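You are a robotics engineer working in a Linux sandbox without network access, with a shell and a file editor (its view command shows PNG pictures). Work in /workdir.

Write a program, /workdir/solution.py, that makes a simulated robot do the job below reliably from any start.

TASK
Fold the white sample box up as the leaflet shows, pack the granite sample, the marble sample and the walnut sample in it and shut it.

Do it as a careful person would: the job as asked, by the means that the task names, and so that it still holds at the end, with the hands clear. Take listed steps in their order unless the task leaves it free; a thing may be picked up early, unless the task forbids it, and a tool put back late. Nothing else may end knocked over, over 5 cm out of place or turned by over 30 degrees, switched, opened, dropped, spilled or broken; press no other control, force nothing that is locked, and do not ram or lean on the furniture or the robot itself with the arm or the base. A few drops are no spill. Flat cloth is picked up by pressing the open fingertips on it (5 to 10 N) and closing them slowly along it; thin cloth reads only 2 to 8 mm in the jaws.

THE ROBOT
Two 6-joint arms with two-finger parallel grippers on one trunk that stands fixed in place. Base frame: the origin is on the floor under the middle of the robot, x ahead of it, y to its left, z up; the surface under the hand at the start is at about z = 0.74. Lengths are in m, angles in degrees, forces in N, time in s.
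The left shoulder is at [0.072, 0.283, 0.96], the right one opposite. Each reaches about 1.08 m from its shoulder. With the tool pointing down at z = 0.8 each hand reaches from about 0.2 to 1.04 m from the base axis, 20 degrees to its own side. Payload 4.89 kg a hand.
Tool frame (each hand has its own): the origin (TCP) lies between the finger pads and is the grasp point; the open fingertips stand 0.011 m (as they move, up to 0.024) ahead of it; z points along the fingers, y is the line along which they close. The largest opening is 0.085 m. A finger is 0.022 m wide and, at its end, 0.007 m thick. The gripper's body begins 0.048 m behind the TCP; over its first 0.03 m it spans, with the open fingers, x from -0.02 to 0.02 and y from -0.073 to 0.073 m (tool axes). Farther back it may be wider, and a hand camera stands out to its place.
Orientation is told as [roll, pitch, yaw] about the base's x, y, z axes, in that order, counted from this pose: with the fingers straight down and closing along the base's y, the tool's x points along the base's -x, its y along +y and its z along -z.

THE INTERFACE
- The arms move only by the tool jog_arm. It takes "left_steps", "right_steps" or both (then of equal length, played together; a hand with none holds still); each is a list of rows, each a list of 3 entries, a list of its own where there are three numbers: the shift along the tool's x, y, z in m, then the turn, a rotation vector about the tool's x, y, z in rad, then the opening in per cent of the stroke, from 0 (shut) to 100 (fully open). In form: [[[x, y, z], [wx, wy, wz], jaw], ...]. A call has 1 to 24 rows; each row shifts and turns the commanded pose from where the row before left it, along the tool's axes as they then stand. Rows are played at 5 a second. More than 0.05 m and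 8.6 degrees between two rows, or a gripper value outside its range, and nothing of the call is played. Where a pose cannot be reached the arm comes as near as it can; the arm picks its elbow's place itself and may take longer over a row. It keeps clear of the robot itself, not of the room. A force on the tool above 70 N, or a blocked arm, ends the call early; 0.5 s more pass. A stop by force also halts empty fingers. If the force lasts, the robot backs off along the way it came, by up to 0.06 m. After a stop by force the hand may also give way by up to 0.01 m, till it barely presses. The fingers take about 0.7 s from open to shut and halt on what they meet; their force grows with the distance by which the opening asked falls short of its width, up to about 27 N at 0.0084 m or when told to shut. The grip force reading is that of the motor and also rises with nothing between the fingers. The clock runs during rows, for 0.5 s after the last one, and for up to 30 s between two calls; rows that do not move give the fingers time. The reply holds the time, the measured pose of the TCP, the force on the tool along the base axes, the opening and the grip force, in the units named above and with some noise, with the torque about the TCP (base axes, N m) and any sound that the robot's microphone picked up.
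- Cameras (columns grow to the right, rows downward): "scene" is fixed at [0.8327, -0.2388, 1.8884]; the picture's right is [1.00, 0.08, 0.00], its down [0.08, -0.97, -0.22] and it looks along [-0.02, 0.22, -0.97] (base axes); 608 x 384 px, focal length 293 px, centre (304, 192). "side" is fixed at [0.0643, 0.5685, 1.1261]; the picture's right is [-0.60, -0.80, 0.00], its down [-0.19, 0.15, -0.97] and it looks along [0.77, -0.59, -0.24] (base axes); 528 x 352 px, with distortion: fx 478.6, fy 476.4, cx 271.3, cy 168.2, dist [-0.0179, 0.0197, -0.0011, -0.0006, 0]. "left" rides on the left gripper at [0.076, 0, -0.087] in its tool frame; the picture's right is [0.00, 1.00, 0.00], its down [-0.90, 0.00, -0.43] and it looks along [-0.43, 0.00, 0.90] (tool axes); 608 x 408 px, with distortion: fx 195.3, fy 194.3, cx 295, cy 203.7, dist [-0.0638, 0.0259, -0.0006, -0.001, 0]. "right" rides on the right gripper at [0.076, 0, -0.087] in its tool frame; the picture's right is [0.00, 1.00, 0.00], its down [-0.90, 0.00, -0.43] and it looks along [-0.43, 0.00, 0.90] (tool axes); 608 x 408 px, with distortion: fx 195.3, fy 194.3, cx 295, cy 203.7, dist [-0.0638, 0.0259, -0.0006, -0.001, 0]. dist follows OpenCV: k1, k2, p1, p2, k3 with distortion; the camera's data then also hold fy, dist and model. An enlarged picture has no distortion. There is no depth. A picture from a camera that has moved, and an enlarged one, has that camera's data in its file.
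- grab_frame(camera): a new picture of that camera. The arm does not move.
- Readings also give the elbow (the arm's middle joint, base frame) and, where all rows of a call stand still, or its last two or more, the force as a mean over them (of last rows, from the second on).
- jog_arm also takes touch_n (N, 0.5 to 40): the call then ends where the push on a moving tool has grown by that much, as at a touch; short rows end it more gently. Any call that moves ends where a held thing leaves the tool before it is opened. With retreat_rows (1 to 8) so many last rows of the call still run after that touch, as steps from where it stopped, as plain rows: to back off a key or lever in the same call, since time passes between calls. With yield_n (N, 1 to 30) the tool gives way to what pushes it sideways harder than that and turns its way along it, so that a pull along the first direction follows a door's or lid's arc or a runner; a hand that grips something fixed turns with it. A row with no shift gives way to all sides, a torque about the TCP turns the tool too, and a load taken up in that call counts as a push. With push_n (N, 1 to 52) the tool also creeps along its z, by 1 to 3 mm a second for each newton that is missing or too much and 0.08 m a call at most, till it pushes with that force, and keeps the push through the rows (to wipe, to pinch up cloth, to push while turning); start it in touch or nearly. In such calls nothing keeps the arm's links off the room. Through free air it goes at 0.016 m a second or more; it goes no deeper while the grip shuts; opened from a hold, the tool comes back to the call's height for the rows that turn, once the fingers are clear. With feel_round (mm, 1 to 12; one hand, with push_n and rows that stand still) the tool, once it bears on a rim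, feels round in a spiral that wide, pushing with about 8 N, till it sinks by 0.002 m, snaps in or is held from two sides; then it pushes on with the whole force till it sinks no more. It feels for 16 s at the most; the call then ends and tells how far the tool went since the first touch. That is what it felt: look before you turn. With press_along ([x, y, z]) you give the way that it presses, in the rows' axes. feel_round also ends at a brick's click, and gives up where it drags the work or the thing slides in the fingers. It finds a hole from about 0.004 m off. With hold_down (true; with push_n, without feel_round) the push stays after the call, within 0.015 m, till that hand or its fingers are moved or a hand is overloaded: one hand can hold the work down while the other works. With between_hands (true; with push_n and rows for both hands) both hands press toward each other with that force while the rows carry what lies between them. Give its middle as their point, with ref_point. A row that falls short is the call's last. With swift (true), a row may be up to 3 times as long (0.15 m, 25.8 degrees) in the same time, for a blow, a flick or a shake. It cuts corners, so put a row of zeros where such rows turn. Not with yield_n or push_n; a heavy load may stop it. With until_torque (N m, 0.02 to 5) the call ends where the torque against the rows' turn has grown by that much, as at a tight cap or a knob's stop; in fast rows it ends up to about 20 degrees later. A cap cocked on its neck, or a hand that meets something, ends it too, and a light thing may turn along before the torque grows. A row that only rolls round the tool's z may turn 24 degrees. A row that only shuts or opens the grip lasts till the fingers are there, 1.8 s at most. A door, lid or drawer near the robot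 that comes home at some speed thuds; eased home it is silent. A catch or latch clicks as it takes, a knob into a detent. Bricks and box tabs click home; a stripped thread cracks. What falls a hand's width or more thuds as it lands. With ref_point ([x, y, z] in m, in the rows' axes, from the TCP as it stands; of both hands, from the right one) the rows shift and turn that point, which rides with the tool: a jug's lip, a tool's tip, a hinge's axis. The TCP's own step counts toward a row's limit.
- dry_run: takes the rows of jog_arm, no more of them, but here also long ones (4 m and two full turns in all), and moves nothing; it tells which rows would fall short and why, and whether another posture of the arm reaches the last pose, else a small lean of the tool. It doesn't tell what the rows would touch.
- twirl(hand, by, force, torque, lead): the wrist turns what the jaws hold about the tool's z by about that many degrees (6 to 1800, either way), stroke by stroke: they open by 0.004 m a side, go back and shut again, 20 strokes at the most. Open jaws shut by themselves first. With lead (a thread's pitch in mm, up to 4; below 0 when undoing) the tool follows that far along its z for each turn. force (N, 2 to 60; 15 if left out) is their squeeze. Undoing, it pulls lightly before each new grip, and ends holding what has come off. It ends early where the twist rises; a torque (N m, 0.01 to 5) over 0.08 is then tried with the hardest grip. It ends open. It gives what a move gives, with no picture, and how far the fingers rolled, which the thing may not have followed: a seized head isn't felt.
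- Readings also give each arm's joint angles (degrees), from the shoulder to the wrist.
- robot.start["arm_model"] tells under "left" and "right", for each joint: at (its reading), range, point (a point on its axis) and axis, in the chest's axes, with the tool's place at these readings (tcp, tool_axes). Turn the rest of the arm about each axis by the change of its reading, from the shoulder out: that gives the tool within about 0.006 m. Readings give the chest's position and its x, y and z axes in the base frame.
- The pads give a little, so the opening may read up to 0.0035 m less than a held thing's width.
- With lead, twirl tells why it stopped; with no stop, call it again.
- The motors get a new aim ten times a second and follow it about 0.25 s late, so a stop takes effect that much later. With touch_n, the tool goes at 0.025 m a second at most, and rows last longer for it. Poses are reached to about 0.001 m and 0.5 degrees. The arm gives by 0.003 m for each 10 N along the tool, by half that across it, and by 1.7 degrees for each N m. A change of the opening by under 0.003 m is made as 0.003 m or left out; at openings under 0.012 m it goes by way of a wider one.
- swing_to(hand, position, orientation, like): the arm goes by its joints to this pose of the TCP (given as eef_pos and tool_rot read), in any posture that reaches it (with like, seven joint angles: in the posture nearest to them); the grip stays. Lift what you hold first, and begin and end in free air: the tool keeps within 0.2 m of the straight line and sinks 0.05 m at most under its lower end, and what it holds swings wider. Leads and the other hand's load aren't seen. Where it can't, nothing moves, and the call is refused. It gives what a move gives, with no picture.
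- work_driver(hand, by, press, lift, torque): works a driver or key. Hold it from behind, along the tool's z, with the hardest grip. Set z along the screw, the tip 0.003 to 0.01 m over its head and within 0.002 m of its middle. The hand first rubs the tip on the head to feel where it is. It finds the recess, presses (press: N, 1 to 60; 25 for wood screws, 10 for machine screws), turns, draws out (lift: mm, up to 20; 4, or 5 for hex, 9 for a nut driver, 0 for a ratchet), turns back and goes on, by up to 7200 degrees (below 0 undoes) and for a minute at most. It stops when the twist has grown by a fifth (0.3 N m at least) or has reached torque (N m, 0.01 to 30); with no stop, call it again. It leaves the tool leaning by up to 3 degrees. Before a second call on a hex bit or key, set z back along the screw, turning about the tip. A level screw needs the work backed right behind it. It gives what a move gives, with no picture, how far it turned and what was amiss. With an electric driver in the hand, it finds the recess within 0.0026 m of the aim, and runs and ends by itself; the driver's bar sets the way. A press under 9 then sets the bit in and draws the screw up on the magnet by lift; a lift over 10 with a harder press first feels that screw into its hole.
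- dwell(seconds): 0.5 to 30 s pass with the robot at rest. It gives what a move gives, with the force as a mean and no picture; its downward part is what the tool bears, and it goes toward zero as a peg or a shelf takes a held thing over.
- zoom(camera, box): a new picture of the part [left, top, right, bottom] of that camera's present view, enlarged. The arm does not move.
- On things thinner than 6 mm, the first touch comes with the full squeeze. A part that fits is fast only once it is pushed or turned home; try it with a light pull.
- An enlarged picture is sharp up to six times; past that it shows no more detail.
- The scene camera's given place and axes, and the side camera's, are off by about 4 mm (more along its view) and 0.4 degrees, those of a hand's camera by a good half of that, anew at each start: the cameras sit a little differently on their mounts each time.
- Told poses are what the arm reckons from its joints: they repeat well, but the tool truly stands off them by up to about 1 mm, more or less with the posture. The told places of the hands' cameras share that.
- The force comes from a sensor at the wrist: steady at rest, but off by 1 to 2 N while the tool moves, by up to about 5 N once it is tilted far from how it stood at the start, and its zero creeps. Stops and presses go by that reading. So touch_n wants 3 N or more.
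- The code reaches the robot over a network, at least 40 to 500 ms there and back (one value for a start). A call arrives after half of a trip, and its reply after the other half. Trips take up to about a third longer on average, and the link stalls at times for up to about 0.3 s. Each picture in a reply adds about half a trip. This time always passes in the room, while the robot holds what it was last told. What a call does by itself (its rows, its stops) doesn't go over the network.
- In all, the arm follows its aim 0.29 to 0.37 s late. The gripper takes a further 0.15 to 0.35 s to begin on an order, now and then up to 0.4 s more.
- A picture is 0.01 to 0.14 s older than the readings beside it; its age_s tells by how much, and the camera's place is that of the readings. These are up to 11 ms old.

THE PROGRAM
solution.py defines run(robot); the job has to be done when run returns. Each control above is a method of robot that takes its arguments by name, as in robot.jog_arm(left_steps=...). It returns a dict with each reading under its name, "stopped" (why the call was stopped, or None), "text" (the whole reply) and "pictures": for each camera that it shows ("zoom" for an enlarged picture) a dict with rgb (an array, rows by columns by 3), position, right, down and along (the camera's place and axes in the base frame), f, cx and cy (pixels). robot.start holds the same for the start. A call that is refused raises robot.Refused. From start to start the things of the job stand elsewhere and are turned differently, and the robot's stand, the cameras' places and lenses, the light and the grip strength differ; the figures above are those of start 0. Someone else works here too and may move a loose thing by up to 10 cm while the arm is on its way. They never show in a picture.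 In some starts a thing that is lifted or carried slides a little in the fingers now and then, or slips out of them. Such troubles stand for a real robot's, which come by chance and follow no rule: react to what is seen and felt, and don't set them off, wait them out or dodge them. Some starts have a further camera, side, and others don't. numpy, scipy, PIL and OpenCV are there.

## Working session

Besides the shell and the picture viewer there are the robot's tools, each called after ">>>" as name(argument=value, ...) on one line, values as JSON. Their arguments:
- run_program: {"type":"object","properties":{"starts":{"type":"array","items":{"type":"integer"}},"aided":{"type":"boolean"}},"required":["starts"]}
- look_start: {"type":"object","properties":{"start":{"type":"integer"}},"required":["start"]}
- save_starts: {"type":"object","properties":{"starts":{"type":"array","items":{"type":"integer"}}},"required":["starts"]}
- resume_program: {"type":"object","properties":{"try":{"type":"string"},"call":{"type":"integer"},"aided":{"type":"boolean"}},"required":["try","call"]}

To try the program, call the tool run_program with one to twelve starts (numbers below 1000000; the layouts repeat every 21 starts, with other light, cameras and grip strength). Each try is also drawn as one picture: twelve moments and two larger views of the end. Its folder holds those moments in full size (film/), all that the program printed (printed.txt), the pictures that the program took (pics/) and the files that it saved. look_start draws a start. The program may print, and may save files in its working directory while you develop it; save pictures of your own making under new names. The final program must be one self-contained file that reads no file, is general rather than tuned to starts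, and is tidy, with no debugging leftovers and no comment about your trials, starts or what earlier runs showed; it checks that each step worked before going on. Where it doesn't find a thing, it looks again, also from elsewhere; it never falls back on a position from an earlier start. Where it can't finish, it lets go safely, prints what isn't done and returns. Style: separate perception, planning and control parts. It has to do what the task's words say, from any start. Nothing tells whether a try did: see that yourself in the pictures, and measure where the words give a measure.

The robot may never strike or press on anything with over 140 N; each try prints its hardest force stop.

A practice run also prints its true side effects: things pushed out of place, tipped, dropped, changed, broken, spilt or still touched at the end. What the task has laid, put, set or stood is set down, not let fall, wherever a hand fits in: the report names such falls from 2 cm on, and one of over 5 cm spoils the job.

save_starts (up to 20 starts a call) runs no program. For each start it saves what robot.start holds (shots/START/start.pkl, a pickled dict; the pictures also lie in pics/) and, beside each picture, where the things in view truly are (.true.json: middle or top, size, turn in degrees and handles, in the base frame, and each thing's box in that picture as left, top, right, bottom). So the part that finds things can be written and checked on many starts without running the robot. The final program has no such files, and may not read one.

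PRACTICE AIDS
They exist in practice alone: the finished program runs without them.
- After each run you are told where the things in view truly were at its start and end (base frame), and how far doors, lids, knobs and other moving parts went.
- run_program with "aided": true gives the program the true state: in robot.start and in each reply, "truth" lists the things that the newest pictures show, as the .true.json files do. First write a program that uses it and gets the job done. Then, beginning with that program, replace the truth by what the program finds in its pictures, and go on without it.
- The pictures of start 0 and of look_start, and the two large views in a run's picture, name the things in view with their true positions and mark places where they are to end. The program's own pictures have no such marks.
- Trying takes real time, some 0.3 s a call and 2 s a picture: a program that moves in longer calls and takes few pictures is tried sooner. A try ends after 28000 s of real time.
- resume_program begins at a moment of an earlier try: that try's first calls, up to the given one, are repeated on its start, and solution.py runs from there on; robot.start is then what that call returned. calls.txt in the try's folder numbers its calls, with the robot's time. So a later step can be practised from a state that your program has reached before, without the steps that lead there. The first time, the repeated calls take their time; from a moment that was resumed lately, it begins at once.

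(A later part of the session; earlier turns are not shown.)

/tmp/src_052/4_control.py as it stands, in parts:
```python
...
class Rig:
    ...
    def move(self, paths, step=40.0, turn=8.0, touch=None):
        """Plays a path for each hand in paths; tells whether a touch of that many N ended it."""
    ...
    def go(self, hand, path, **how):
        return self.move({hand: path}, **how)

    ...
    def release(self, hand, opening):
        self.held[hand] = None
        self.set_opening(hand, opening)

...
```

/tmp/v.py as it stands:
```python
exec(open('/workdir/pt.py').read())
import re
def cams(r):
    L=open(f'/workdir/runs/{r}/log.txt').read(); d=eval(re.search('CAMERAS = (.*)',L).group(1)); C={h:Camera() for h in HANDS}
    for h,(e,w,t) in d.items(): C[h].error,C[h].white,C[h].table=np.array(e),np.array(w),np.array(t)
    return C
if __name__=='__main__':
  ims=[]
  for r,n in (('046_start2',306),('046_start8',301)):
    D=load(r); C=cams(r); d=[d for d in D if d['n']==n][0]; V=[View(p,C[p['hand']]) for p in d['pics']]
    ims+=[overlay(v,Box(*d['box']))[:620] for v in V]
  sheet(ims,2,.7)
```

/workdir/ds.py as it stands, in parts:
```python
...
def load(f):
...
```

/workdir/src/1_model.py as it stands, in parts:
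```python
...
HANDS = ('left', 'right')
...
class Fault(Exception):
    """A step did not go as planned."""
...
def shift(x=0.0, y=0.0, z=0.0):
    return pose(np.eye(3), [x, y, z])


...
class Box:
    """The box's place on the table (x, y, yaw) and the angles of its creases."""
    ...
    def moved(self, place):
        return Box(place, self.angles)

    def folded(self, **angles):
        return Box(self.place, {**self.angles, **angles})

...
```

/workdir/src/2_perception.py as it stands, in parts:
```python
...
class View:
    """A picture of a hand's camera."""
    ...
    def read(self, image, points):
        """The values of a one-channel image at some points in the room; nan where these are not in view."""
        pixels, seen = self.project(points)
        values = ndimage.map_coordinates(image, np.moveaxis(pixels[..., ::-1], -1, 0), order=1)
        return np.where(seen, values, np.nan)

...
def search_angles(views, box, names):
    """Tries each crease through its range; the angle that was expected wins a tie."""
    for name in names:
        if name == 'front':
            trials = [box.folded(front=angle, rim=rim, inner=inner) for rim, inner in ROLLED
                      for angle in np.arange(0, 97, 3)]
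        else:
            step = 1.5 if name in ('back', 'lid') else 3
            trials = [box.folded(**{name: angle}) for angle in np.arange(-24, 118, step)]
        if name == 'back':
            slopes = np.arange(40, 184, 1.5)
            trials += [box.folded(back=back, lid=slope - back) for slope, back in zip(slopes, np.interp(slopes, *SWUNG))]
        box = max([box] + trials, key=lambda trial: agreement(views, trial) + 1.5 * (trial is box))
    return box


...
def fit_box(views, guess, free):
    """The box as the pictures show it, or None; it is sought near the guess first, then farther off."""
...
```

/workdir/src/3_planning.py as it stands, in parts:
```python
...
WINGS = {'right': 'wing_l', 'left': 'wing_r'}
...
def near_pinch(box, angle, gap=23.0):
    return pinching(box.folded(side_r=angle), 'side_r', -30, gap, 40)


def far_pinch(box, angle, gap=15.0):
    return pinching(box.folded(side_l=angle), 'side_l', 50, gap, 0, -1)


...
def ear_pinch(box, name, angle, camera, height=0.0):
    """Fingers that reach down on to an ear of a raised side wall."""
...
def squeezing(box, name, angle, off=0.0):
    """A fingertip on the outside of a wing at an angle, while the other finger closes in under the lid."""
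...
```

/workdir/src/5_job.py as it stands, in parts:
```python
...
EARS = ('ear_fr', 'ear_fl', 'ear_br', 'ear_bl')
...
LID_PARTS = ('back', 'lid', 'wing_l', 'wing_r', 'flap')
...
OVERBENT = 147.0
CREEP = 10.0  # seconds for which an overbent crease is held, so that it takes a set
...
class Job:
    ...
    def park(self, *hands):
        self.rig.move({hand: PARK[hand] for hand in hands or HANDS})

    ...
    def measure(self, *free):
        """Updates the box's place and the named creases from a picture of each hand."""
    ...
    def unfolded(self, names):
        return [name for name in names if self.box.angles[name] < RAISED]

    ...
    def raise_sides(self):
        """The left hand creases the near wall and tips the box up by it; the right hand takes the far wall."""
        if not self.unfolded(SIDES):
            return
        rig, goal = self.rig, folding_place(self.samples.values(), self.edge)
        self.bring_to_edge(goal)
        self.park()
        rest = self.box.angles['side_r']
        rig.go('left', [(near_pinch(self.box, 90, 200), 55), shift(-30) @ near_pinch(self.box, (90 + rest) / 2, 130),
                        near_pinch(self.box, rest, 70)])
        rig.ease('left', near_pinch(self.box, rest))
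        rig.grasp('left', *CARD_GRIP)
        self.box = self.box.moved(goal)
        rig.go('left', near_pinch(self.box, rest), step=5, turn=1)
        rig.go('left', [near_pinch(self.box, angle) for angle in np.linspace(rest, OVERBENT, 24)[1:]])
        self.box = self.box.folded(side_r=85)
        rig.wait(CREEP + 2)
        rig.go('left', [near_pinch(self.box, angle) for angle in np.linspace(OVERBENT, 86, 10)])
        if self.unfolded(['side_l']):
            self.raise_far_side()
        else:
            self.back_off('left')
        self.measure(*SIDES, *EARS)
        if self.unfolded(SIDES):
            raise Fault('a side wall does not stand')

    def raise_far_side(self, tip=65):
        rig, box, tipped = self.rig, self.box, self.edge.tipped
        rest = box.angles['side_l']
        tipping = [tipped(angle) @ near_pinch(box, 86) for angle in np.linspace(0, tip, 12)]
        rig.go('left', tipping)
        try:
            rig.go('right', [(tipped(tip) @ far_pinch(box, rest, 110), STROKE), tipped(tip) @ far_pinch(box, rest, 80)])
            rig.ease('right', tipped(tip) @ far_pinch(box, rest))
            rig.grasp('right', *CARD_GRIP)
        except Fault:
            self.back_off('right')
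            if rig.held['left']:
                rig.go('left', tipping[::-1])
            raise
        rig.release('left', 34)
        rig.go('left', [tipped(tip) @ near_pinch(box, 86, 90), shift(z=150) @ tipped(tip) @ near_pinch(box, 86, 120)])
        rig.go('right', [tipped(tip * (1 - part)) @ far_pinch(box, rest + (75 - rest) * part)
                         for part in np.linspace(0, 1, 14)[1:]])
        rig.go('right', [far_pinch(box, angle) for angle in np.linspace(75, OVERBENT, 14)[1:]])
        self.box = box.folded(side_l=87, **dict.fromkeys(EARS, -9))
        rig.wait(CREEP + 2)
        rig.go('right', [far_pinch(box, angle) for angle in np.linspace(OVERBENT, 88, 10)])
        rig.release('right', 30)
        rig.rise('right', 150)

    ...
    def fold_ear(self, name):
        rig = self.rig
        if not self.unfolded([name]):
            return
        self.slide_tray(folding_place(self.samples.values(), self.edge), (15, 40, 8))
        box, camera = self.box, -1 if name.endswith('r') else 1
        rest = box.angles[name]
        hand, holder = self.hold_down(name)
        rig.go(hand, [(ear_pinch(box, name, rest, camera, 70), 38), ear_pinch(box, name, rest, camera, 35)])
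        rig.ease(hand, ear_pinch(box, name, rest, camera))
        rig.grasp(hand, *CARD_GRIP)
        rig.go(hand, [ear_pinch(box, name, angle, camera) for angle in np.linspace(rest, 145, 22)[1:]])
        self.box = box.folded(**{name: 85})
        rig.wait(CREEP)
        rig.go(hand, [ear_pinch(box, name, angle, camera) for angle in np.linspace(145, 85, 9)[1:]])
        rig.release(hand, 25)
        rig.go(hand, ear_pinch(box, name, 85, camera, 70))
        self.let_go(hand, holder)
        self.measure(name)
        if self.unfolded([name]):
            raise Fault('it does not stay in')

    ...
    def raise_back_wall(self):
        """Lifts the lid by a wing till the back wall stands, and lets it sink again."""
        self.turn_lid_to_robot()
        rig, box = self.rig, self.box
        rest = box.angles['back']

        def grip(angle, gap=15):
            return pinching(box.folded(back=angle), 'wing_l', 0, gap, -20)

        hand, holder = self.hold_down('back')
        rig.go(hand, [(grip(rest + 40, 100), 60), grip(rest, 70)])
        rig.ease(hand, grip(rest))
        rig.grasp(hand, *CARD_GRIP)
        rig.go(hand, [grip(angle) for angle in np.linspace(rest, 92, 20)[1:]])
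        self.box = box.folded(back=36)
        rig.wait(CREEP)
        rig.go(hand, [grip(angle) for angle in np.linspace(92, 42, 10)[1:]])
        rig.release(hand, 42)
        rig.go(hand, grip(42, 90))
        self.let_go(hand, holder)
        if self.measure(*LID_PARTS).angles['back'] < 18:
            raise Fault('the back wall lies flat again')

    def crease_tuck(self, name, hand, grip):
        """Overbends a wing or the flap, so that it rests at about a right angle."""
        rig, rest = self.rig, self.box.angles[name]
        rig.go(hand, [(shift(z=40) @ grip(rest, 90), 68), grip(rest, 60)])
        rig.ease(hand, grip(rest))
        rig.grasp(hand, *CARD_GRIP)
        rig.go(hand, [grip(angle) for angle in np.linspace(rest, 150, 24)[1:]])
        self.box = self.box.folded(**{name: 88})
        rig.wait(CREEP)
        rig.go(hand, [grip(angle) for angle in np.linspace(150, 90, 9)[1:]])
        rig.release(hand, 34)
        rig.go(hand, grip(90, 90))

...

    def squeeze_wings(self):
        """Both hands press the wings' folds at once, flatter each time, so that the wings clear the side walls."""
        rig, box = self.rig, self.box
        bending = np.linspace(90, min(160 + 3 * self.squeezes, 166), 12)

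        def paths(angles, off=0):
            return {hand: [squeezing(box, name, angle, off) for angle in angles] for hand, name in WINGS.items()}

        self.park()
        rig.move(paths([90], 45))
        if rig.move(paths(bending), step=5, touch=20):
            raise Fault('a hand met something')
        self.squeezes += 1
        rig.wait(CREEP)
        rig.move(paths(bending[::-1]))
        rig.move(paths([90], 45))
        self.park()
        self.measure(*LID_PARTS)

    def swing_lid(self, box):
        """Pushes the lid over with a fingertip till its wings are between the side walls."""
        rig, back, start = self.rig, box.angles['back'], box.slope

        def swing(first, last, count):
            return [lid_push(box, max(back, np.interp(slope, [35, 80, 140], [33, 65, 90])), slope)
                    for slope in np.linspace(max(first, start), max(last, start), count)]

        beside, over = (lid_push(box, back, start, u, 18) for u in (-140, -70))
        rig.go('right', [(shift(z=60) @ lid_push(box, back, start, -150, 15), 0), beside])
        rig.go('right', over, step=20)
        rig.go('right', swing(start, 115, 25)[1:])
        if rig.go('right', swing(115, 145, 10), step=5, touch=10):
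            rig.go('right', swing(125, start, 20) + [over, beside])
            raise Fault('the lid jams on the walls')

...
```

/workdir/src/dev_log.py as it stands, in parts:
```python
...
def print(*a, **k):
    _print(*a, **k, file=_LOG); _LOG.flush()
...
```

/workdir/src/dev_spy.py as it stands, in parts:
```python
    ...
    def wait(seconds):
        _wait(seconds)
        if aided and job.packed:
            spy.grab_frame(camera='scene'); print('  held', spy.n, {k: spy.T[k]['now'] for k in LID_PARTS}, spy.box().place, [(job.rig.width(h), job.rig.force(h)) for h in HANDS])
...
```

>>> resume_program(try="052_start20", call=186, aided=true)

```text
start 20: the program ran to its end; ended at 1126 s after 195 calls; force stops 0; side effects: none; picture: runs/056_start20/film.png
truly, at the start (base frame, m): white sample box middle [0.811, -0.077, 0.741], turned -164.0 degrees; granite sample middle [0.678, 0.202, 0.75], turned -16.0 degrees; white sample box inside top [0.812, -0.078, 0.743], turned -164.0 degrees; marble sample middle [0.81, 0.19, 0.75], turned -116.0 degrees; walnut sample middle [0.953, 0.276, 0.75], turned -150.0 degrees; white sample box right back ear middle [0.732, -0.227, 0.741], turned to 0.0 degrees (shut 90.0, open 0.0); white sample box right side middle [0.698, -0.11, 0.741], turned to 0.0 degrees (shut 90.0, open 0.0); white sample box right lid wing middle [0.775, -0.342, 0.741], turned to 0.0 degrees (shut 90.0, open 0.0); white sample box back wall middle [0.846, -0.195, 0.741], turned to -0.0 degrees (shut 90.0, open 0.0); white sample box right front ear middle [0.663, 0.011, 0.741], turned to 0.0 degrees (shut 90.0, open 0.0); white sample box lid middle [0.879, -0.308, 0.741], turned to 0.0 degrees (shut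 90.0, open 0.0); white sample box inner wall middle [0.763, 0.089, 0.741], turned to 0.0 degrees (shut 90.0, open 0.0); white sample box wall top middle [0.769, 0.066, 0.741], turned to 0.0 degrees (shut 90.0, open 0.0)
truly, at the end (base frame, m): white sample box middle [0.708, -0.259, 0.741], turned 103.0 degrees; granite sample middle [0.738, -0.275, 0.753], turned 104.0 degrees; white sample box inside top [0.706, -0.259, 0.743], turned 103.0 degrees; marble sample middle [0.728, -0.204, 0.753], turned -75.0 degrees; walnut sample middle [0.654, -0.264, 0.753], turned -166.0 degrees; white sample box left back ear middle [0.627, -0.351, 0.763], turned to 89.4 degrees (shut 90.0, open 0.0); white sample box back wall middle [0.607, -0.282, 0.763], turned to 87.1 degrees (shut 90.0, open 0.0); white sample box left lid wing middle [0.723, -0.348, 0.767], turned to 94.6 degrees (shut 90.0, open 0.0); white sample box left side middle [0.729, -0.353, 0.763], turned to 90.2 degrees (shut 90.0, open 0.0); white sample box lid middle [0.701, -0.261, 0.783], turned to 93.6 degrees (shut 90.0, open 0.0)
truly, parts that move: white sample box right back ear turns from 90 (shut) to 0 (open) degrees: 0 at the start, 0 to 90 on the way, 89.3 at the end; white sample box right side turns from 90 (shut) to 0 (open) degrees: 0 at the start, 0 to 89.9 on the way, 89.8 at the end; white sample box right lid wing turns from 90 (shut) to 0 (open) degrees: 0 at the start, 0 to 154.2 on the way, 92.1 at the end; white sample box back wall turns from 90 (shut) to 0 (open) degrees: -0 at the start, -0 to 90.6 on the way, 87.1 at the end; white sample box right front ear turns from 90 (shut) to 0 (open) degrees: 0 at the start, 0 to 0 on the way, 0 at the end; white sample box lid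 turns from 90 (shut) to 0 (open) degrees: 0 at the start, -3.1 to 93.8 on the way, 93.6 at the end; white sample box inner wall turns from 90 (shut) to 0 (open) degrees: 0 at the start, 0 to 98.1 on the way, 98.1 at the end; white sample box wall top turns from 90 (shut) to 0 (open) degrees: 0 at the start, 0 to 80.9 on the way, 80.9 at the end
```

```bash
cd /workdir; sed -n '/== shut/,$p' runs/056_start20/log.txt | cut -c1-300; grep -E "squeeze|swing|shut|tuck_flap|press_lid|back_off|tf" runs/056_start20/trace.txt | sed 's/ l  p=.* r\*/ r*/' | cut -c1-190
```

```text
== shut the box call 102 t=851.5
  box 105 t=854.7 [ 746.3 -171.6   82.1] q0.80 err [ 0.3  0.4 -0. ]    
FAULT 112 885.1 ['shut 1644', 'swing_lid 1613'] {'left': (array([ 421.,  679., 1050.]), array([-0.7, -0.6,  0.1]), 85.3), 'right': (array([ 442., -296.,  837.]), array([5.3, 0.9, 1.3]), 0.0)}
Trying to shut the box: the lid jams on the walls.
  box 119 t=898.7 [ 753.9 -169.5   83.9] q0.68 err [-0.1  0.5 -0.2] back=44 lid=19 wing_l=82 {'wing_l': '-17/82'}  
== shut the box call 119 t=898.7
  box 122 t=904.6 [ 753.7 -169.2   83.9] q0.73 err [-0.3  0.8 -0.2]    
  held 128 {'back': 43.6, 'lid': 18.4, 'wing_l': 158.5, 'wing_r': 154.2, 'flap': 84.9} [ 754.  -171.    84.1] [(16.400000000000002, array([4. , 1.4, 1.6])), (15.6, array([ 4.4, -2.8,  1.2]))]
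  box 134 t=951.0 [ 751.9 -169.8   83.7] q0.75 err [-1.1  1.2 -0.1] back=42 wing_r=92 wing_l=95   
FAULT 142 982.6 ['shut 1646', 'tf 1838'] {'left': (array([ 420.,  680., 1051.]), array([ 0.2, -1.4, -0.9]), 85.3), 'right': (array([ 821., -207.,  843.]), array([-1. ,  0.1,  0.5]), 46.300000000000004)}
Trying to shut the box: injected.
  box 150 t=997.4 [ 752.1 -170.5   83.8] q0.81 err [-0.9  0.5 -0.1] back=47 lid=41   
== shut the box call 150 t=997.4
  box 153 t=1001.0 [ 752.3 -169.8   83.8] q0.83 err [-0.7  1.2 -0.1]    
  held 158 {'back': 46.0, 'lid': 41.0, 'wing_l': 161.1, 'wing_r': 153.0, 'flap': 84.8} [ 753.  -176.    84.1] [(15.6, array([2.6, 1. , 1.7])), (14.0, array([ 5.7, -0.9,  1.6]))]
  box 165 t=1046.3 None q0.40 err None back=42 lid=30   
  box 168 t=1052.2 [ 707.  -259.2  102.9] q0.66 err [-1.  -0.2 -0. ]  {'wing_l': '63/95'}  JUMP [-45.3 -89.3  19.1]
  held 183 {'back': 88.7, 'lid': 92.6, 'wing_l': 94.6, 'wing_r': 92.1, 'flap': 87.4} [ 708.  -259.   102.8] [(85.3, array([-0.1, -1.2, -0.8])), (0.0, array([-0.2,  0.6,  0.3]))]
  held 187 {'back': 87.6, 'lid': 93.8, 'wing_l': 94.6, 'wing_r': 92.1, 'flap': 86.0} [ 708.  -259.   102.8] [(85.3, array([-0.6, -1.1, -0.8])), (0.0, array([ 0.5, -0.1,  0.3]))]
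  box 193 t=1117.5 [ 706.1 -258.4  102.9] q0.68 err [-1.9  0.6  0. ] ear_br=89 ear_bl=89 back=87 lid=94 {'wing_l': '63/95'}  
The samples are packed and the box is shut.
CAMERAS = {'left': ([-1.303, 0.256, 3.053, -0.039, -0.073, -0.05], [147.15, 150.394, 149.973], [65.721, 75.305, 70.818]), 'right': ([-0.137, -1.353, 3.497, 0.205, 0.074, 0.013], [161.211, 165.056, 166.127], [72.578, 83.758, 79.651])}
END t 1126.2 [ 708.  -259.   102.8] {'side_r': 0, 'side_l': 90, 'ear_fr': 0, 'ear_fl': 0, 'ear_br': 0, 'ear_bl': 89, 'front': 0, 'rim': 0, 'inner': 0, 'back': 87, 'lid': 94, 'wing_r': 0, 'wing_l': 95, 'flap': 0} {'granite': array([-22., -26.,  13., -89.]), 'marble': array([ 49., -32.,  13., -88.]), 
107 865.7 ['swing_lid:1608'] r* p=[ 443.3 -294.8  837.6] F=[ 4.9 -0.1  1.6] w=0.0/16 
108 867.4 ['swing_lid:1609'] r* p=[ 452.7 -225.8  837.5] F=[6.  0.2 0.5] w=0.0/16 
109 873.2 ['swing_lid:1610'] r* p=[ 683.4 -250.8  948.1] F=[1.9 0.5 1.1] w=0.0/16 
110 878.3 ['swing_lid:1611'] r* p=[ 742.3 -229.1  918.6] F=[1.9 1.2 2.4] w=0.0/16 row 22 (right hand): the force on the tool changed 
111 879.4 ['swing_lid:1611'] l* p=[ 420.4  679.7 1050.2] F=[-0.3 -0.5 -0.2] w=85.3/0 r  p=[ 741.6 -230.3  917.6] F=[1.5 1.2 2.3] w=0.0/16 
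112 885.1 ['swing_lid:1612'] r* p=[ 442.1 -296.   837.4] F=[5.3 0.9 1.3] w=0.0/16 
113 886.4 ['back_off:1660'] l* p=[ 420.5  679.7 1050.1] F=[-0.6 -0.9 -0.1] w=85.3/0 r  p=[ 441.9 -296.5  837.2] F=[5.8 1.1 1. ] w=0.0/16 
114 888.2 ['back_off:1663'] r* p=[ 433.1 -355.9  838. ] F=[4.1 0.8 1.2] w=0.0/16 
115 890.0 ['back_off:1665'] r* p=[ 433.4 -355.   999.9] F=[ 5.3 -0.2  1.5] w=0.0/17 
124 918.7 ['squeeze_wings:1589'] l* p=[595.6  13.4 869.5] F=[ 3.7 -2.5  1.8] w=36.4/0 r* p=[ 561.7 -316.3  867.4] F=[4.  0.9 0.7] w=36.9/0 
125 924.1 ['squeeze_wings:1590'] l* p=[585.8 -63.6 869. ] F=[ 3.9 -0.5  1.3] w=16.4/3 r* p=[ 568.3 -238.   866.8] F=[ 5.  -0.4  1.2] w=15.6/2 row 20 (left hand): the held thing left the tool
126 925.1 ['squeeze_wings:1590'] l* p=[586.6 -63.8 869.3] F=[5.4 2.4 0.1] w=16.4/3 r* p=[ 569.4 -236.3  867.2] F=[ 4.1 -4.   1.1] w=15.6/4 
127 935.8 ['squeeze_wings:1593'] l  p=[586.5 -64.2 869.4] F=[4.  1.4 1.6] w=16.4/3 r  p=[ 569.5 -236.2  867.2] F=[ 4.4 -2.8  1.2] w=15.6/2 
129 940.1 ['squeeze_wings:1594'] l* p=[591.  -30.7 871. ] F=[ 4.5 -1.5  1.3] w=36.9/0 r* p=[ 567.4 -269.8  867.7] F=[4.1 0.2 0.4] w=36.9/0 
130 941.4 ['squeeze_wings:1595'] l* p=[596.   13.8 870.9] F=[ 4.1 -1.8  1.7] w=36.9/0 r* p=[ 561.9 -314.5  868.3] F=[3.9 1.7 1.1] w=36.9/0 
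136 963.9 ['swing_lid:1608'] r* p=[ 498.3 -306.2  904.7] F=[4.6 0.2 0.9] w=0.0/17 
137 965.5 ['swing_lid:1609'] r* p=[ 505.5 -236.1  904.7] F=[3.8 0.4 0.7] w=0.0/17 
138 971.2 ['swing_lid:1610'] r* p=[ 691.3 -250.8  947.1] F=[2.2 0.8 0.5] w=0.0/17 
139 976.8 ['swing_lid:1611'] r* p=[ 761.3 -220.8  905.8] F=[1.2 1.1 0.9] w=0.0/17 
140 978.1 ['swing_lid:1611'] r* p=[ 765.8 -217.   902.1] F=[0.8 0.  2. ] w=0.0/17 
141 981.1 ['shut:1646'] r* p=[ 809.8 -206.2  869.7] F=[-1.   0.4  0. ] w=46.8/0 
142 982.6 ['shut:1646'] r* p=[ 821.4 -207.4  843.2] F=[-1.   0.1  0.5] w=46.3/1 
143 983.9 ['back_off:1660'] l* p=[ 419.8  679.6 1050.8] F=[ 0.3 -1.4 -0.9] w=85.3/0 r  p=[ 821.5 -207.1  843.2] F=[-0.7  0.1  0.4] w=46.3/0 
144 985.6 ['back_off:1660'] r* p=[ 821.5 -207.2  843.4] F=[0.  0.5 0.4] w=66.3/0 
145 987.3 ['back_off:1663'] r* p=[ 809.8 -206.4  901.6] F=[ 0.4  0.5 -0.3] w=66.8/0 
146 988.8 ['back_off:1665'] r* p=[ 809.8 -206.4 1000.7] F=[-0.1  0.2 -0.2] w=66.8/0 
155 1013.4 ['squeeze_wings:1589'] l* p=[643.8   8.8 882.6] F=[ 4.2 -2.2  1.4] w=36.4/0 r* p=[ 606.8 -320.4  878.8] F=[4.2 1.3 1.8] w=36.9/0 
156 1018.3 ['squeeze_wings:1590'] l* p=[632.2 -69.2 882.1] F=[3.6 2.2 1.8] w=15.1/3 r* p=[ 613.8 -240.7  879.5] F=[ 5.6 -2.6  0.3] w=14.8/2 
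157 1029.0 ['squeeze_wings:1593'] l  p=[631.9 -70.1 881.8] F=[2.6 1.  1.7] w=15.6/3 r  p=[ 613.3 -240.5  879.3] F=[ 5.7 -0.9  1.6] w=14.0/1 
159 1033.4 ['squeeze_wings:1594'] l* p=[638.3 -36.9 882.2] F=[ 4.1 -2.6  1. ] w=35.6/0 r* p=[ 612.1 -275.   879.2] F=[5.7 2.3 1.5] w=36.4/4 
160 1035.4 ['squeeze_wings:1595'] l* p=[642.9   7.9 882.2] F=[ 4.3 -3.2  1.5] w=35.6/0 r* p=[ 606.8 -320.2  879.7] F=[3.9 2.3 2.1] w=38.5/4 
170 1064.2 ['swing_lid:1608'] r* p=[ 537.8 -463.4  924.6] F=[4.2 0.3 0.8] w=0.0/16 
171 1065.9 ['swing_lid:1609'] r* p=[ 522.1 -395.5  924.7] F=[3.3 1.5 1.7] w=0.0/16 
172 1071.6 ['swing_lid:1610'] r* p=[ 676.4 -355.3  947. ] F=[2.8 0.8 1.1] w=0.0/16 
173 1077.2 ['swing_lid:1611'] r* p=[ 732.5 -303.4  906.2] F=[1.5 0.8 1. ] w=0.0/15 
174 1078.5 ['swing_lid:1611'] r* p=[ 735.4 -298.6  902. ] F=[2.3 0.3 0.8] w=0.0/16 
175 1081.6 ['tuck_flap:1618'] r* p=[ 773.3 -274.3  869.4] F=[ 0.3 -0.4 -0.2] w=46.3/0 
176 1083.4 ['tuck_flap:1620'] r* p=[ 787.5 -270.3  852.9] F=[-0.4  0.3  0.2] w=46.3/0 
177 1085.1 ['tuck_flap:1621'] r* p=[ 784.6 -271.5  850.5] F=[ 1.1 -1.8  1.2] w=32.8/2 
178 1087.7 ['tuck_flap:1622'] r* p=[ 791.  -270.2  825.2] F=[1.1 0.3 1. ] w=32.5/2 
179 1090.6 ['tuck_flap:1623'] r* p=[ 763.1 -276.8  830.1] F=[0.7 0.1 0.1] w=0.0/17 
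180 1091.8 ['press_lid:1629'] r* p=[ 765.8 -276.   830.1] F=[-0.1  0.3  0.1] w=0.0/16 
181 1093.8 ['press_lid:1631'] r* p=[ 770.1 -275.   806.5] F=[-0.6  0.1  0.5] w=0.0/11 
182 1097.5 ['press_lid:1632'] l  p=[ 420.7  680.1 1049.8] F=[-0.1 -1.2 -0.8] w=85.3/0 r  p=[ 770.1 -275.   806.5] F=[-0.2  0.6  0.3] w=0.0/12 
184 1100.5 ['press_lid:1633'] r* p=[ 766.  -275.4  830.1] F=[-0.4  0.  -1.1] w=0.0/17 
185 1102.6 ['press_lid:1631'] r* p=[ 770.6 -275.   806.4] F=[ 0.2 -0.3  0.3] w=0.0/15 
186 1106.2 ['press_lid:1632'] l  p=[ 420.7  680.1 1049.8] F=[-0.6 -1.1 -0.8] w=85.3/0 r  p=[ 770.6 -275.   806.4] F=[ 0.5 -0.1  0.3] w=0.0/11 
188 1109.1 ['press_lid:1633'] r* p=[ 765.3 -275.9  829.4] F=[ 0.2 -0.4 -0.6] w=0.0/17 
189 1110.4 ['press_lid:1634'] r* p=[ 765.1 -275.8  849.6] F=[-0.5  0.   0.3] w=0.0/17 
190 1111.9 ['press_lid:1634'] r* p=[ 765.6 -275.8  949.5] F=[ 0.4  0.3 -0.3] w=0.0/17 
```

```bash
cd /workdir && python3 - <<'EOF'
def sub(f, a, b):
    s = open(f).read(); assert s.count(a) == 1, (f, a, s.count(a)); open(f, 'w').write(s.replace(a, b))
J = 'src/5_job.py'
s = open(J).read()
a, b = s.index("    def squeeze_wings"), s.index("    def swing_lid")
s = s[:a] + '''    def squeeze_wings(self):
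        """Both hands press the wings' folds at once, flatter each time, so that the wings clear the side walls."""
        rig, box = self.rig, self.box
        angles = np.linspace(90, min(160 + 3 * self.squeezes, 166), 12)
        self.park()
        rig.move({hand: [squeezing(box, name, 90, 45)] for hand, name in WINGS.items()})
        met = rig.move({hand: [squeezing(box, name, angle) for angle in angles] for hand, name in WINGS.items()},
                       step=5, touch=20)
        if not met:
            self.squeezes += 1
            rig.wait(CREEP)
        rig.move({hand: [(rig.aim[hand], 78)] * 2 for hand in HANDS})
        rig.move({hand: rig.aim[hand] @ shift(z=-90) for hand in HANDS}, step=20)
        self.park()
        if met:
            raise Fault('a hand met something')
        self.measure(*LID_PARTS)

''' + s[b:]
open(J, 'w').write(s)
EOF
cat > /tmp/t_w.py <<'EOF'
exec(open('/tmp/v.py').read().split("if __name__")[0])
import glob
from multiprocessing import Pool
def one(r):
    D=load(r); C=cams(r); out=[]
    for d in [d for d in D if d['kind']=='box' and 'wing_l' in d['free']][:5]:
        V=[View(p,C[p['hand']]) for p in d['pics']]
        g=Box(*d['guess']); b=fit_box(V,g,d['free'])
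        out.append(b and '/'.join(str(round(b.angles[k])) for k in ('wing_l','wing_r','flap')))
    return r,out
R=[r.split('/')[-1] for r in sorted(glob.glob('/workdir/runs/046_start*'))+sorted(glob.glob('/workdir/runs/052_start*'))]
cv2.setNumThreads(1)
with Pool(4) as p:
    for r,o in p.imap(one,R): print(r,o,flush=True)
EOF
nproc; OMP_NUM_THREADS=1 timeout 560 python3 /tmp/t_w.py
```

```text
2
046_start10 ['-1/0/1', '87/1/1', '87/86/1', '87/85/87', '87/85/87']
046_start12 ['0/0/1', '86/1/1', '86/85/1', '86/85/87', '86/85/87']
046_start13 ['0/1/1', '86/2/1', '86/86/1', '87/85/87', '87/85/88']
046_start14 ['-1/1/2', '87/2/2', '87/86/2', '86/86/85', '86/86/85']
046_start19 ['0/0/1', '86/1/2', '86/85/1', '86/85/85', '86/85/85']
046_start2 ['-1/0/1', '85/1/2', '85/83/1', '85/83/86', '88/63/88']
046_start4 ['0/1/1', '75/3/3', '86/86/2', '86/86/85', '86/86/85']
046_start5 ['-1/-1/1', '87/-1/1', '86/86/2', '86/85/87', '86/85/87']
046_start6 ['0/1/1', '86/2/2', '86/86/2', '86/86/87', '86/86/87']
046_start7 ['-1/0/0', '86/1/0', '85/84/0', '85/84/87', '85/84/87']
046_start8 ['0/0/2', '87/1/2', '87/86/2', '86/85/86', '74/85/86']
046_start9 ['0/1/1', '86/2/2', '86/85/1', '86/85/87', '86/85/87']
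052_start20 ['1/0/1', '85/1/1', '85/84/2', '85/84/85', '85/84/85']
052_start21 ['-1/1/1', '85/2/1', '85/86/2', '85/85/85', '85/86/85']
052_start22 ['-1/1/1', '75/2/3', '86/86/2', '86/85/84', '86/85/84']
052_start24 ['0/0/1', '75/1/2', '86/84/1', '86/84/84', '74/84/84']
052_start25 ['0/1/1', '86/1/1', '86/85/1', '86/85/85', '86/85/84']
052_start32 ['-1/0/1', '74/2/2', '86/86/2', '86/86/84', '85/59/84']
052_start34 ['-1/1/1', '86/1/2', '85/84/1', '86/83/85', '85/83/85']
052_start36 ['-1/1/1', '86/1/1', '86/85/1', '86/86/84', '86/86/84']
052_start37 ['0/1/2', '86/1/2', '86/86/2', '86/86/84', '87/86/84']
052_start38 ['1/0/2', '85/1/2', '85/85/1', '85/85/85', '86/85/85']
052_start39 ['0/0/1', '87/1/2', '86/85/1', '86/85/85', '86/85/85']
052_start40 ['-2/1/2', '87/2/2', '74/86/1', '73/86/84', '86/86/84']
```

```bash
cd /workdir && head -30 runs/052_start22/log.txt | cut -c1-260; sed -n 18,50p runs/052_start22/trace.txt | cut -c1-200; echo; for r in runs/052_start*; do echo $r; grep -E "^Trying|NOTE|JUMP|None q" $r/log.txt | grep -v "not in sight" | cut -c1-150 | head -8; done 2>/dev/null | grep -v "^runs/052_start2[01]" | head -70
```

```text
== find the things call 0 t=0.0
  blank [ 809.7 -185.3  185.3] q0.99 err None
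  blank [ 808.4 -184.8  185.4] q0.99 err None
  edge 600.4 -0.2
  samples 7 gra[755. 102.  96.] mar[839. 201.   3.] wal[990.  35. 166.] 
== raise the side walls call 7 t=9.6
  box 17 t=39.5 [ 807.3 -185.8  185.6] q0.96 err None    
  box 23 t=55.4 [ 667.8 -248.3  180.2] q0.99 err None    
FAULT 39 120.2 ['raise_sides 1235', 'raise_far_side 1250', 'grasp 1056'] {'left': (array([ 566., -203.,  781.]), array([-1.6, -1.7,  1.8]), 2.7), 'right': (array([ 709., -301., 1000.]), array([ 0.3,  0.5, -1. ]), 0.0)}
Trying to raise the side walls: the right hand missed its grip.
  box 47 t=138.5 [ 665.1 -249.7  179.6] q0.93 err None side_r=85 ear_fr=87 ear_br=-4   
== raise the side walls call 47 t=138.5
  box 71 t=232.5 [ 665.  -250.3  179.7] q0.94 err None side_l=87 ear_fr=-3 ear_fl=-9 ear_bl=-9   
== fold the right front ear in call 71 t=232.5
  box 92 t=304.3 [ 664.5 -250.3  180.1] q0.96 err None ear_fr=85   
== fold the left front ear in call 92 t=304.3
  box 112 t=373.4 [ 666.5 -250.   180.8] q0.93 err None ear_fl=85   
== roll the front wall over call 112 t=373.4
   NOTE 131 427.8 heard: click, click
  box 142 t=455.6 [ 668.6 -249.8  180.5] q0.83 err None side_r=89 side_l=89 ear_fr=90 ear_fl=90 front=89 rim=82 inner=97   
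== fold the right back ear in call 142 t=455.6
  box 163 t=526.4 [ 668.5 -250.1  180.2] q0.82 err None ear_br=85   
== fold the left back ear in call 163 t=526.4
  box 184 t=595.2 [ 669.  -250.2  180.4] q0.80 err None ear_bl=86   
== raise the back wall call 184 t=595.2
  box 194 t=624.5 [ 748.7 -169.1   81.8] q0.85 err None    
  box 216 t=697.8 [ 749.  -168.8   82.2] q0.83 err None back=37   
== fold the left wing up call 216 t=697.8
  box 237 t=767.1 [ 749.5 -169.3   82.3] q0.77 err None wing_r=2 wing_l=75 flap=3   
== fold the right wing up call 237 t=767.1
26 71.9 ['raise_sides:1224'] l* p=[ 483.7 -202.8  739.9] F=[-0.6 -1.6  1.8] w=55.1/0 r  p=[ 501.7 -550.8 1050.6] F=[0.2 0.6 0. ] w=85.3/0 
27 74.9 ['raise_sides:1226'] l* p=[ 531.  -203.   739.9] F=[-1.1 -2.   1. ] w=55.1/0 r  p=[ 501.7 -550.9 1050.5] F=[0.2 0.7 0. ] w=85.3/0 
28 77.5 ['raise_sides:1227'] l* p=[ 530.9 -203.1  740.3] F=[-0.7 -2.3  3.2] w=3.1/22 r  p=[ 501.6 -550.9 1050.6] F=[0.4 0.9 0.1] w=85.3/0 
29 78.7 ['raise_sides:1229'] l* p=[ 527.7 -203.7  740.1] F=[ 0.2 -1.5  3.5] w=3.1/22 r  p=[ 501.6 -550.9 1050.6] F=[ 0.3  0.9 -0.3] w=85.3/0 
30 84.4 ['raise_sides:1230'] l* p=[ 605.8 -204.5  767.7] F=[-5.4 -2.9 16. ] w=4.4/23 r  p=[ 501.3 -550.8 1050.8] F=[ 0.   0.7 -0.3] w=85.3/0 
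31 97.4 ['raise_sides:1232'] l  p=[ 607.6 -203.4  767.5] F=[-5.5 -0.8 15.9] w=4.4/23 r  p=[ 501.4 -550.9 1050.7] F=[-0.1  0.8 -0.6] w=85.3/0 
32 100.4 ['raise_sides:1233'] l* p=[ 565.9 -202.6  782. ] F=[-1.4 -1.2  3.4] w=2.7/22 r  p=[ 501.6 -550.9 1050.5] F=[-0.5  0.7 -0.3] w=85.3/0 
33 103.8 ['raise_far_side:1246'] l* p=[ 546.8 -202.7  725. ] F=[-0.6 -1.6  1.6] w=2.7/22 r  p=[ 501.6 -550.9 1050.5] F=[-0.2  0.8 -0.1] w=85.3/0 
34 107.4 ['raise_far_side:1248'] l  p=[ 546.6 -202.4  724.5] F=[-1.2 -1.5  1.9] w=2.7/22 r* p=[ 711.  -300.3  981.3] F=[ 0.8  0.1 -0.6] w=85.3/0 
35 111.0 ['raise_far_side:1249'] l  p=[ 546.3 -202.6  724.5] F=[-1.7 -1.8  1.9] w=2.7/22 r* p=[ 682.5 -300.4  922.4] F=[ 0.7  1.  -1. ] w=85.3/0 
36 113.6 ['raise_far_side:1250'] l  p=[ 546.3 -202.6  724.5] F=[-1.7 -1.6  1.9] w=2.7/22 r* p=[ 682.6 -300.4  922.5] F=[ 0.1  1.  -1.3] w=0.0/21 
37 115.5 ['back_off:1600'] l  p=[ 546.4 -202.6  724.8] F=[-1.7 -1.9  1.7] w=2.7/22 r* p=[ 708.5 -300.6  976.1] F=[ 0.7  1.  -1.2] w=0.0/21 
38 116.8 ['back_off:1602'] l  p=[ 546.4 -202.6  724.8] F=[-1.7 -2.1  2.1] w=2.7/22 r* p=[ 708.5 -300.9 1000.1] F=[ 0.5  0.3 -1. ] w=0.0/20 
39 120.2 ['raise_far_side:1254'] l* p=[ 565.9 -202.8  780.8] F=[-1.6 -1.7  1.8] w=2.7/22 r  p=[ 708.6 -300.8 1000.1] F=[ 0.3  0.5 -1. ] w=0.0/21 
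40 122.0 ['back_off:1597'] l* p=[ 566.1 -202.9  780.9] F=[-1.4 -1.8  1.9] w=22.8/0 r  p=[ 708.5 -300.9 1000. ] F=[ 0.3  0.4 -1.1] w=0.0/21 
41 123.8 ['back_off:1600'] l* p=[ 562.9 -164.8  826.5] F=[-1.9 -1.3  2.5] w=22.8/0 r  p=[ 708.6 -300.8  999.9] F=[ 0.3  0.4 -1.1] w=0.0/21 
42 125.8 ['back_off:1602'] l* p=[ 562.  -164.5  997.4] F=[-1.3 -1.3  2.3] w=22.8/0 r  p=[ 708.6 -300.8  999.9] F=[ 0.9  0.7 -0.9] w=0.0/21 
43 131.3 ['park:1131'] l* p=[ 419.2  681.1 1047.7] F=[ 0.3 -0.3  0.1] w=22.8/0 r* p=[ 501.  -551.2 1050.4] F=[ 0.1  0.8 -0.6] w=0.0/21 
44 137.3 ['look:1120'] l* p=[ 591.7 -209.  1004. ] F=[-1.2 -0.7  1.5] w=84.7/0 r* p=[ 627.7 -354.6  987.9] F=[ 0.3  0.9 -1.4] w=85.3/0 
45 138.5 ['look:1120'] l* p=[ 592.  -208.7 1004.1] F=[-1.2 -0.7  1.4] w=84.7/0 r* p=[ 627.7 -354.5  987.9] F=[ 0.2  1.  -1.6] w=85.3/0 
48 146.4 ['park:1131'] l* p=[ 419.3  681.4 1048. ] F=[ 1.1 -0.7  0.3] w=84.7/0 r* p=[ 500.9 -551.  1049.9] F=[0.4 0.8 0.1] w=85.3/0 
49 152.3 ['raise_sides:1224'] l* p=[ 549.4 -202.6  923.7] F=[-1.  -1.3  2.3] w=54.7/0 r  p=[ 500.7 -551.2 1050. ] F=[-0.4  0.7 -1. ] w=85.3/0 
50 153.9 ['raise_sides:1224'] l* p=[ 561.1 -202.8  828.2] F=[-1.4 -1.7  3.2] w=54.7/0 r  p=[ 500.7 -551.1 1050.1] F=[ 0.   0.3 -0.7] w=85.3/0 
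51 156.9 ['raise_sides:1226'] l* p=[ 565.4 -202.5  781.9] F=[-1.6 -1.6  2.6] w=54.7/0 r  p=[ 500.8 -551.1 1050. ] F=[ 0.8  0.4 -0.8] w=85.3/0 
52 159.1 ['raise_sides:1227'] l* p=[ 565.4 -202.4  781.9] F=[-1.4 -1.7  2.9] w=2.7/22 r  p=[ 500.8 -551.1 1049.9] F=[ 0.5  0.4 -0.3] w=85.3/0 
53 160.3 ['raise_sides:1229'] l* p=[ 565.2 -203.5  782.1] F=[-1.3 -1.2  2.3] w=2.7/22 r  p=[ 500.8 -551.1 1049.9] F=[ 0.7  0.5 -0.4] w=85.3/0 
54 165.9 ['raise_sides:1230'] l* p=[ 606.7 -204.6  768.7] F=[-4.  -2.5 13.6] w=4.1/23 r  p=[ 500.5 -551.1 1050.2] F=[ 0.4  0.7 -0.7] w=85.3/0 
55 178.9 ['raise_sides:1232'] l  p=[ 607.2 -203.5  769. ] F=[-4.8 -2.  15.6] w=4.1/22 r  p=[ 500.6 -551.  1050.1] F=[ 0.8  0.2 -0.6] w=85.3/0 
56 182.0 ['raise_sides:1233'] l* p=[ 566.5 -203.2  782.9] F=[-1.6 -1.1  4.4] w=2.7/22 r  p=[ 500.7 -551.1 1050. ] F=[ 0.2  0.6 -0.7] w=85.3/0 
57 185.4 ['raise_far_side:1246'] l* p=[ 547.6 -203.2  726. ] F=[-2.6 -1.3  1.5] w=3.1/22 r  p=[ 500.7 -551.1 1050. ] F=[ 0.3  0.6 -0.5] w=85.3/0 
58 189.1 ['raise_far_side:1248'] l  p=[ 547.5 -203.   726. ] F=[-1.7 -1.4  1.5] w=3.1/22 r* p=[ 710.2 -300.6  982. ] F=[-0.1 -0.2 -0.7] w=85.3/0 
59 192.7 ['raise_far_side:1249'] l  p=[ 547.2 -203.3  726. ] F=[-2.5 -1.9  1.6] w=3.1/22 r* p=[ 683.1 -301.   923. ] F=[ 0.3  0.2 -0.8] w=85.3/0 
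60 195.3 ['raise_far_side:1250'] l  p=[ 546.2 -203.3  726.5] F=[-4.8 -1.9  2.7] w=3.1/22 r* p=[ 682.8 -301.   923.2] F=[-0.3  0.3 -0.2] w=2.7/22 

   NOTE 102 322.2 heard: click, click
Trying to shut the box: the right hand met something.
   NOTE 302 888.7 right hand out of reach, approached as far as the arm can: row 3 (row 3: joint 3 at its end (1 is at the shoulder); short by 0.02 m 
  box 306 t=897.4 None q0.24 err None None   
  box 309 t=903.4 None q0.53 err None None   
  box 312 t=909.5 None q0.31 err None None   
  box 318 t=925.3 None q0.22 err None None   
  box 321 t=931.0 None q0.55 err None None   
   NOTE 104 343.8 heard: click, click
Trying to pack the marble sample: the left hand lost what it held.
Trying to pack the marble sample: the left hand met something.
Trying to pack the marble sample: the left hand met something.
Trying to pack the marble sample: the left hand met something.
Trying to shut the box: the right hand met something.
   NOTE 379 1139.0 right hand out of reach, approached as far as the arm can: row 2 (row 2: joint 3 at its end (1 is at the shoulder); short by 0.011 
  box 383 t=1148.0 None q0.14 err None None   
runs/052_start22
Trying to raise the side walls: the right hand missed its grip.
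   NOTE 131 427.8 heard: click, click
runs/052_start24
   NOTE 104 305.3 heard: click, click
Trying to pack the granite sample: the left hand lost what it held.
runs/052_start25
  box 25 t=57.5 [ 732.9 -237.8  175.5] q0.99 err None    JUMP [19.7 12.2 -4.1]
   NOTE 111 337.1 heard: click, click
runs/052_start32
   NOTE 104 321.1 heard: click, click
runs/052_start34
  box 24 t=50.9 [ 702.6 -240.8  172.4] q0.99 err None    JUMP [38.3  9.2 -7.6]
  box 41 t=87.4 [ 681.3 -247.1  176.6] q0.99 err None    JUMP [17.   2.9 -3.4]
   NOTE 130 362.5 heard: click, click
Trying to pack the granite sample: the left hand lost what it held.
Trying to pack the granite sample: the left hand missed its grip.
runs/052_start36
   NOTE 104 332.1 heard: click, click
Trying to pack the granite sample: the granite sample has moved.
runs/052_start37
   NOTE 104 313.0 heard: click, click
runs/052_start38
   NOTE 105 330.1 heard: click, click
runs/052_start39
  box 24 t=54.5 [ 683.2 -253.9  185.2] q0.99 err None    JUMP [17.7 -3.9  5.6]
   NOTE 108 334.0 heard: click, click
runs/052_start40
   NOTE 104 317.1 heard: click, click
```

```bash
cd /workdir && python3 - <<'EOF'
def sub(f, a, b):
    s = open(f).read(); assert s.count(a) == 1, (f, a, s.count(a)); open(f, 'w').write(s.replace(a, b))
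J, E = 'src/5_job.py', 'src/2_perception.py'
sub(E, '''    """Tries each crease through its range; the angle that was expected wins a tie."""''',
 '''    """Tries each crease through its range, a short one if it has not been folded; the expected angle wins a tie."""''')
sub(E, '''            step = 1.5 if name in ('back', 'lid') else 3
            trials = [box.folded(**{name: angle}) for angle in np.arange(-24, 118, step)]
''', '''            most, step = 118 if box.angles[name] > 15 else 42, 1.5 if name in ('back', 'lid') else 3
            trials = [box.folded(**{name: angle}) for angle in np.arange(-24, most, step)]
''')
sub(J, '''        self.box = self.box.moved(goal)
        rig.go('left', near_pinch(self.box, rest), step=5, turn=1)
        rig.go('left', [near_pinch(self.box, angle) for angle in np.linspace(rest, OVERBENT, 24)[1:]])
        self.box = self.box.folded(side_r=85)
''', '''        self.box = self.box.moved(goal).folded(side_r=85)
        rig.go('left', near_pinch(self.box, rest), step=5, turn=1)
        rig.go('left', [near_pinch(self.box, angle) for angle in np.linspace(rest, OVERBENT, 24)[1:]])
''')
sub(J, '''        rig.go('right', [far_pinch(box, angle) for angle in np.linspace(75, OVERBENT, 14)[1:]])
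        self.box = box.folded(side_l=87, **dict.fromkeys(EARS, -9))
''', '''        rig.go('right', [far_pinch(box, angle) for angle in np.linspace(75, OVERBENT, 14)[1:]])
''')
sub(J, '''        rig.release('left', 34)
''', '''        self.box = box.folded(side_l=87, **dict.fromkeys(EARS, -9))
        rig.release('left', 34)
''')
sub(J, '''        rig.go(hand, [ear_pinch(box, name, angle, camera) for angle in np.linspace(rest, 145, 22)[1:]])
        self.box = box.folded(**{name: 85})
''', '''        self.box = box.folded(**{name: 85})
        rig.go(hand, [ear_pinch(box, name, angle, camera) for angle in np.linspace(rest, 145, 22)[1:]])
''')
sub(J, '''        rig.go(hand, [grip(angle) for angle in np.linspace(rest, 92, 20)[1:]])
        self.box = box.folded(back=36)
''', '''        self.box = box.folded(back=36)
        rig.go(hand, [grip(angle) for angle in np.linspace(rest, 92, 20)[1:]])
''')
sub(J, '''        rig.go(hand, [grip(angle) for angle in np.linspace(rest, 150, 24)[1:]])
        self.box = self.box.folded(**{name: 88})
''', '''        self.box = self.box.folded(**{name: 86})
        rig.go(hand, [grip(angle) for angle in np.linspace(rest, 150, 24)[1:]])
''')
sub(J, '''        self.measure(*LID_PARTS)
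        if self.unfolded([name]):
            raise Fault('it does not stay up')
''', '''        if self.measure(*LID_PARTS).angles[name] < 55:  # seen nearly edge-on, it may read well short of its angle
            raise Fault('it does not stay up')
''')
EOF
awk 'length>120{print FILENAME":"FNR": "length}' src/[1-5]_*.py; grep -n "trials +=" -B8 -A3 src/2_perception.py
```

```text
src/2_perception.py:219: 121
211-        if name == 'front':
212-            trials = [box.folded(front=angle, rim=rim, inner=inner) for rim, inner in ROLLED
213-                      for angle in np.arange(0, 97, 3)]
214-        else:
215-            most, step = 118 if box.angles[name] > 15 else 42, 1.5 if name in ('back', 'lid') else 3
216-            trials = [box.folded(**{name: angle}) for angle in np.arange(-24, most, step)]
217-        if name == 'back':
218-            slopes = np.arange(40, 184, 1.5)
219:            trials += [box.folded(back=back, lid=slope - back) for slope, back in zip(slopes, np.interp(slopes, *SWUNG))]
220-        box = max([box] + trials, key=lambda trial: agreement(views, trial) + 1.5 * (trial is box))
221-    return box
222-
```

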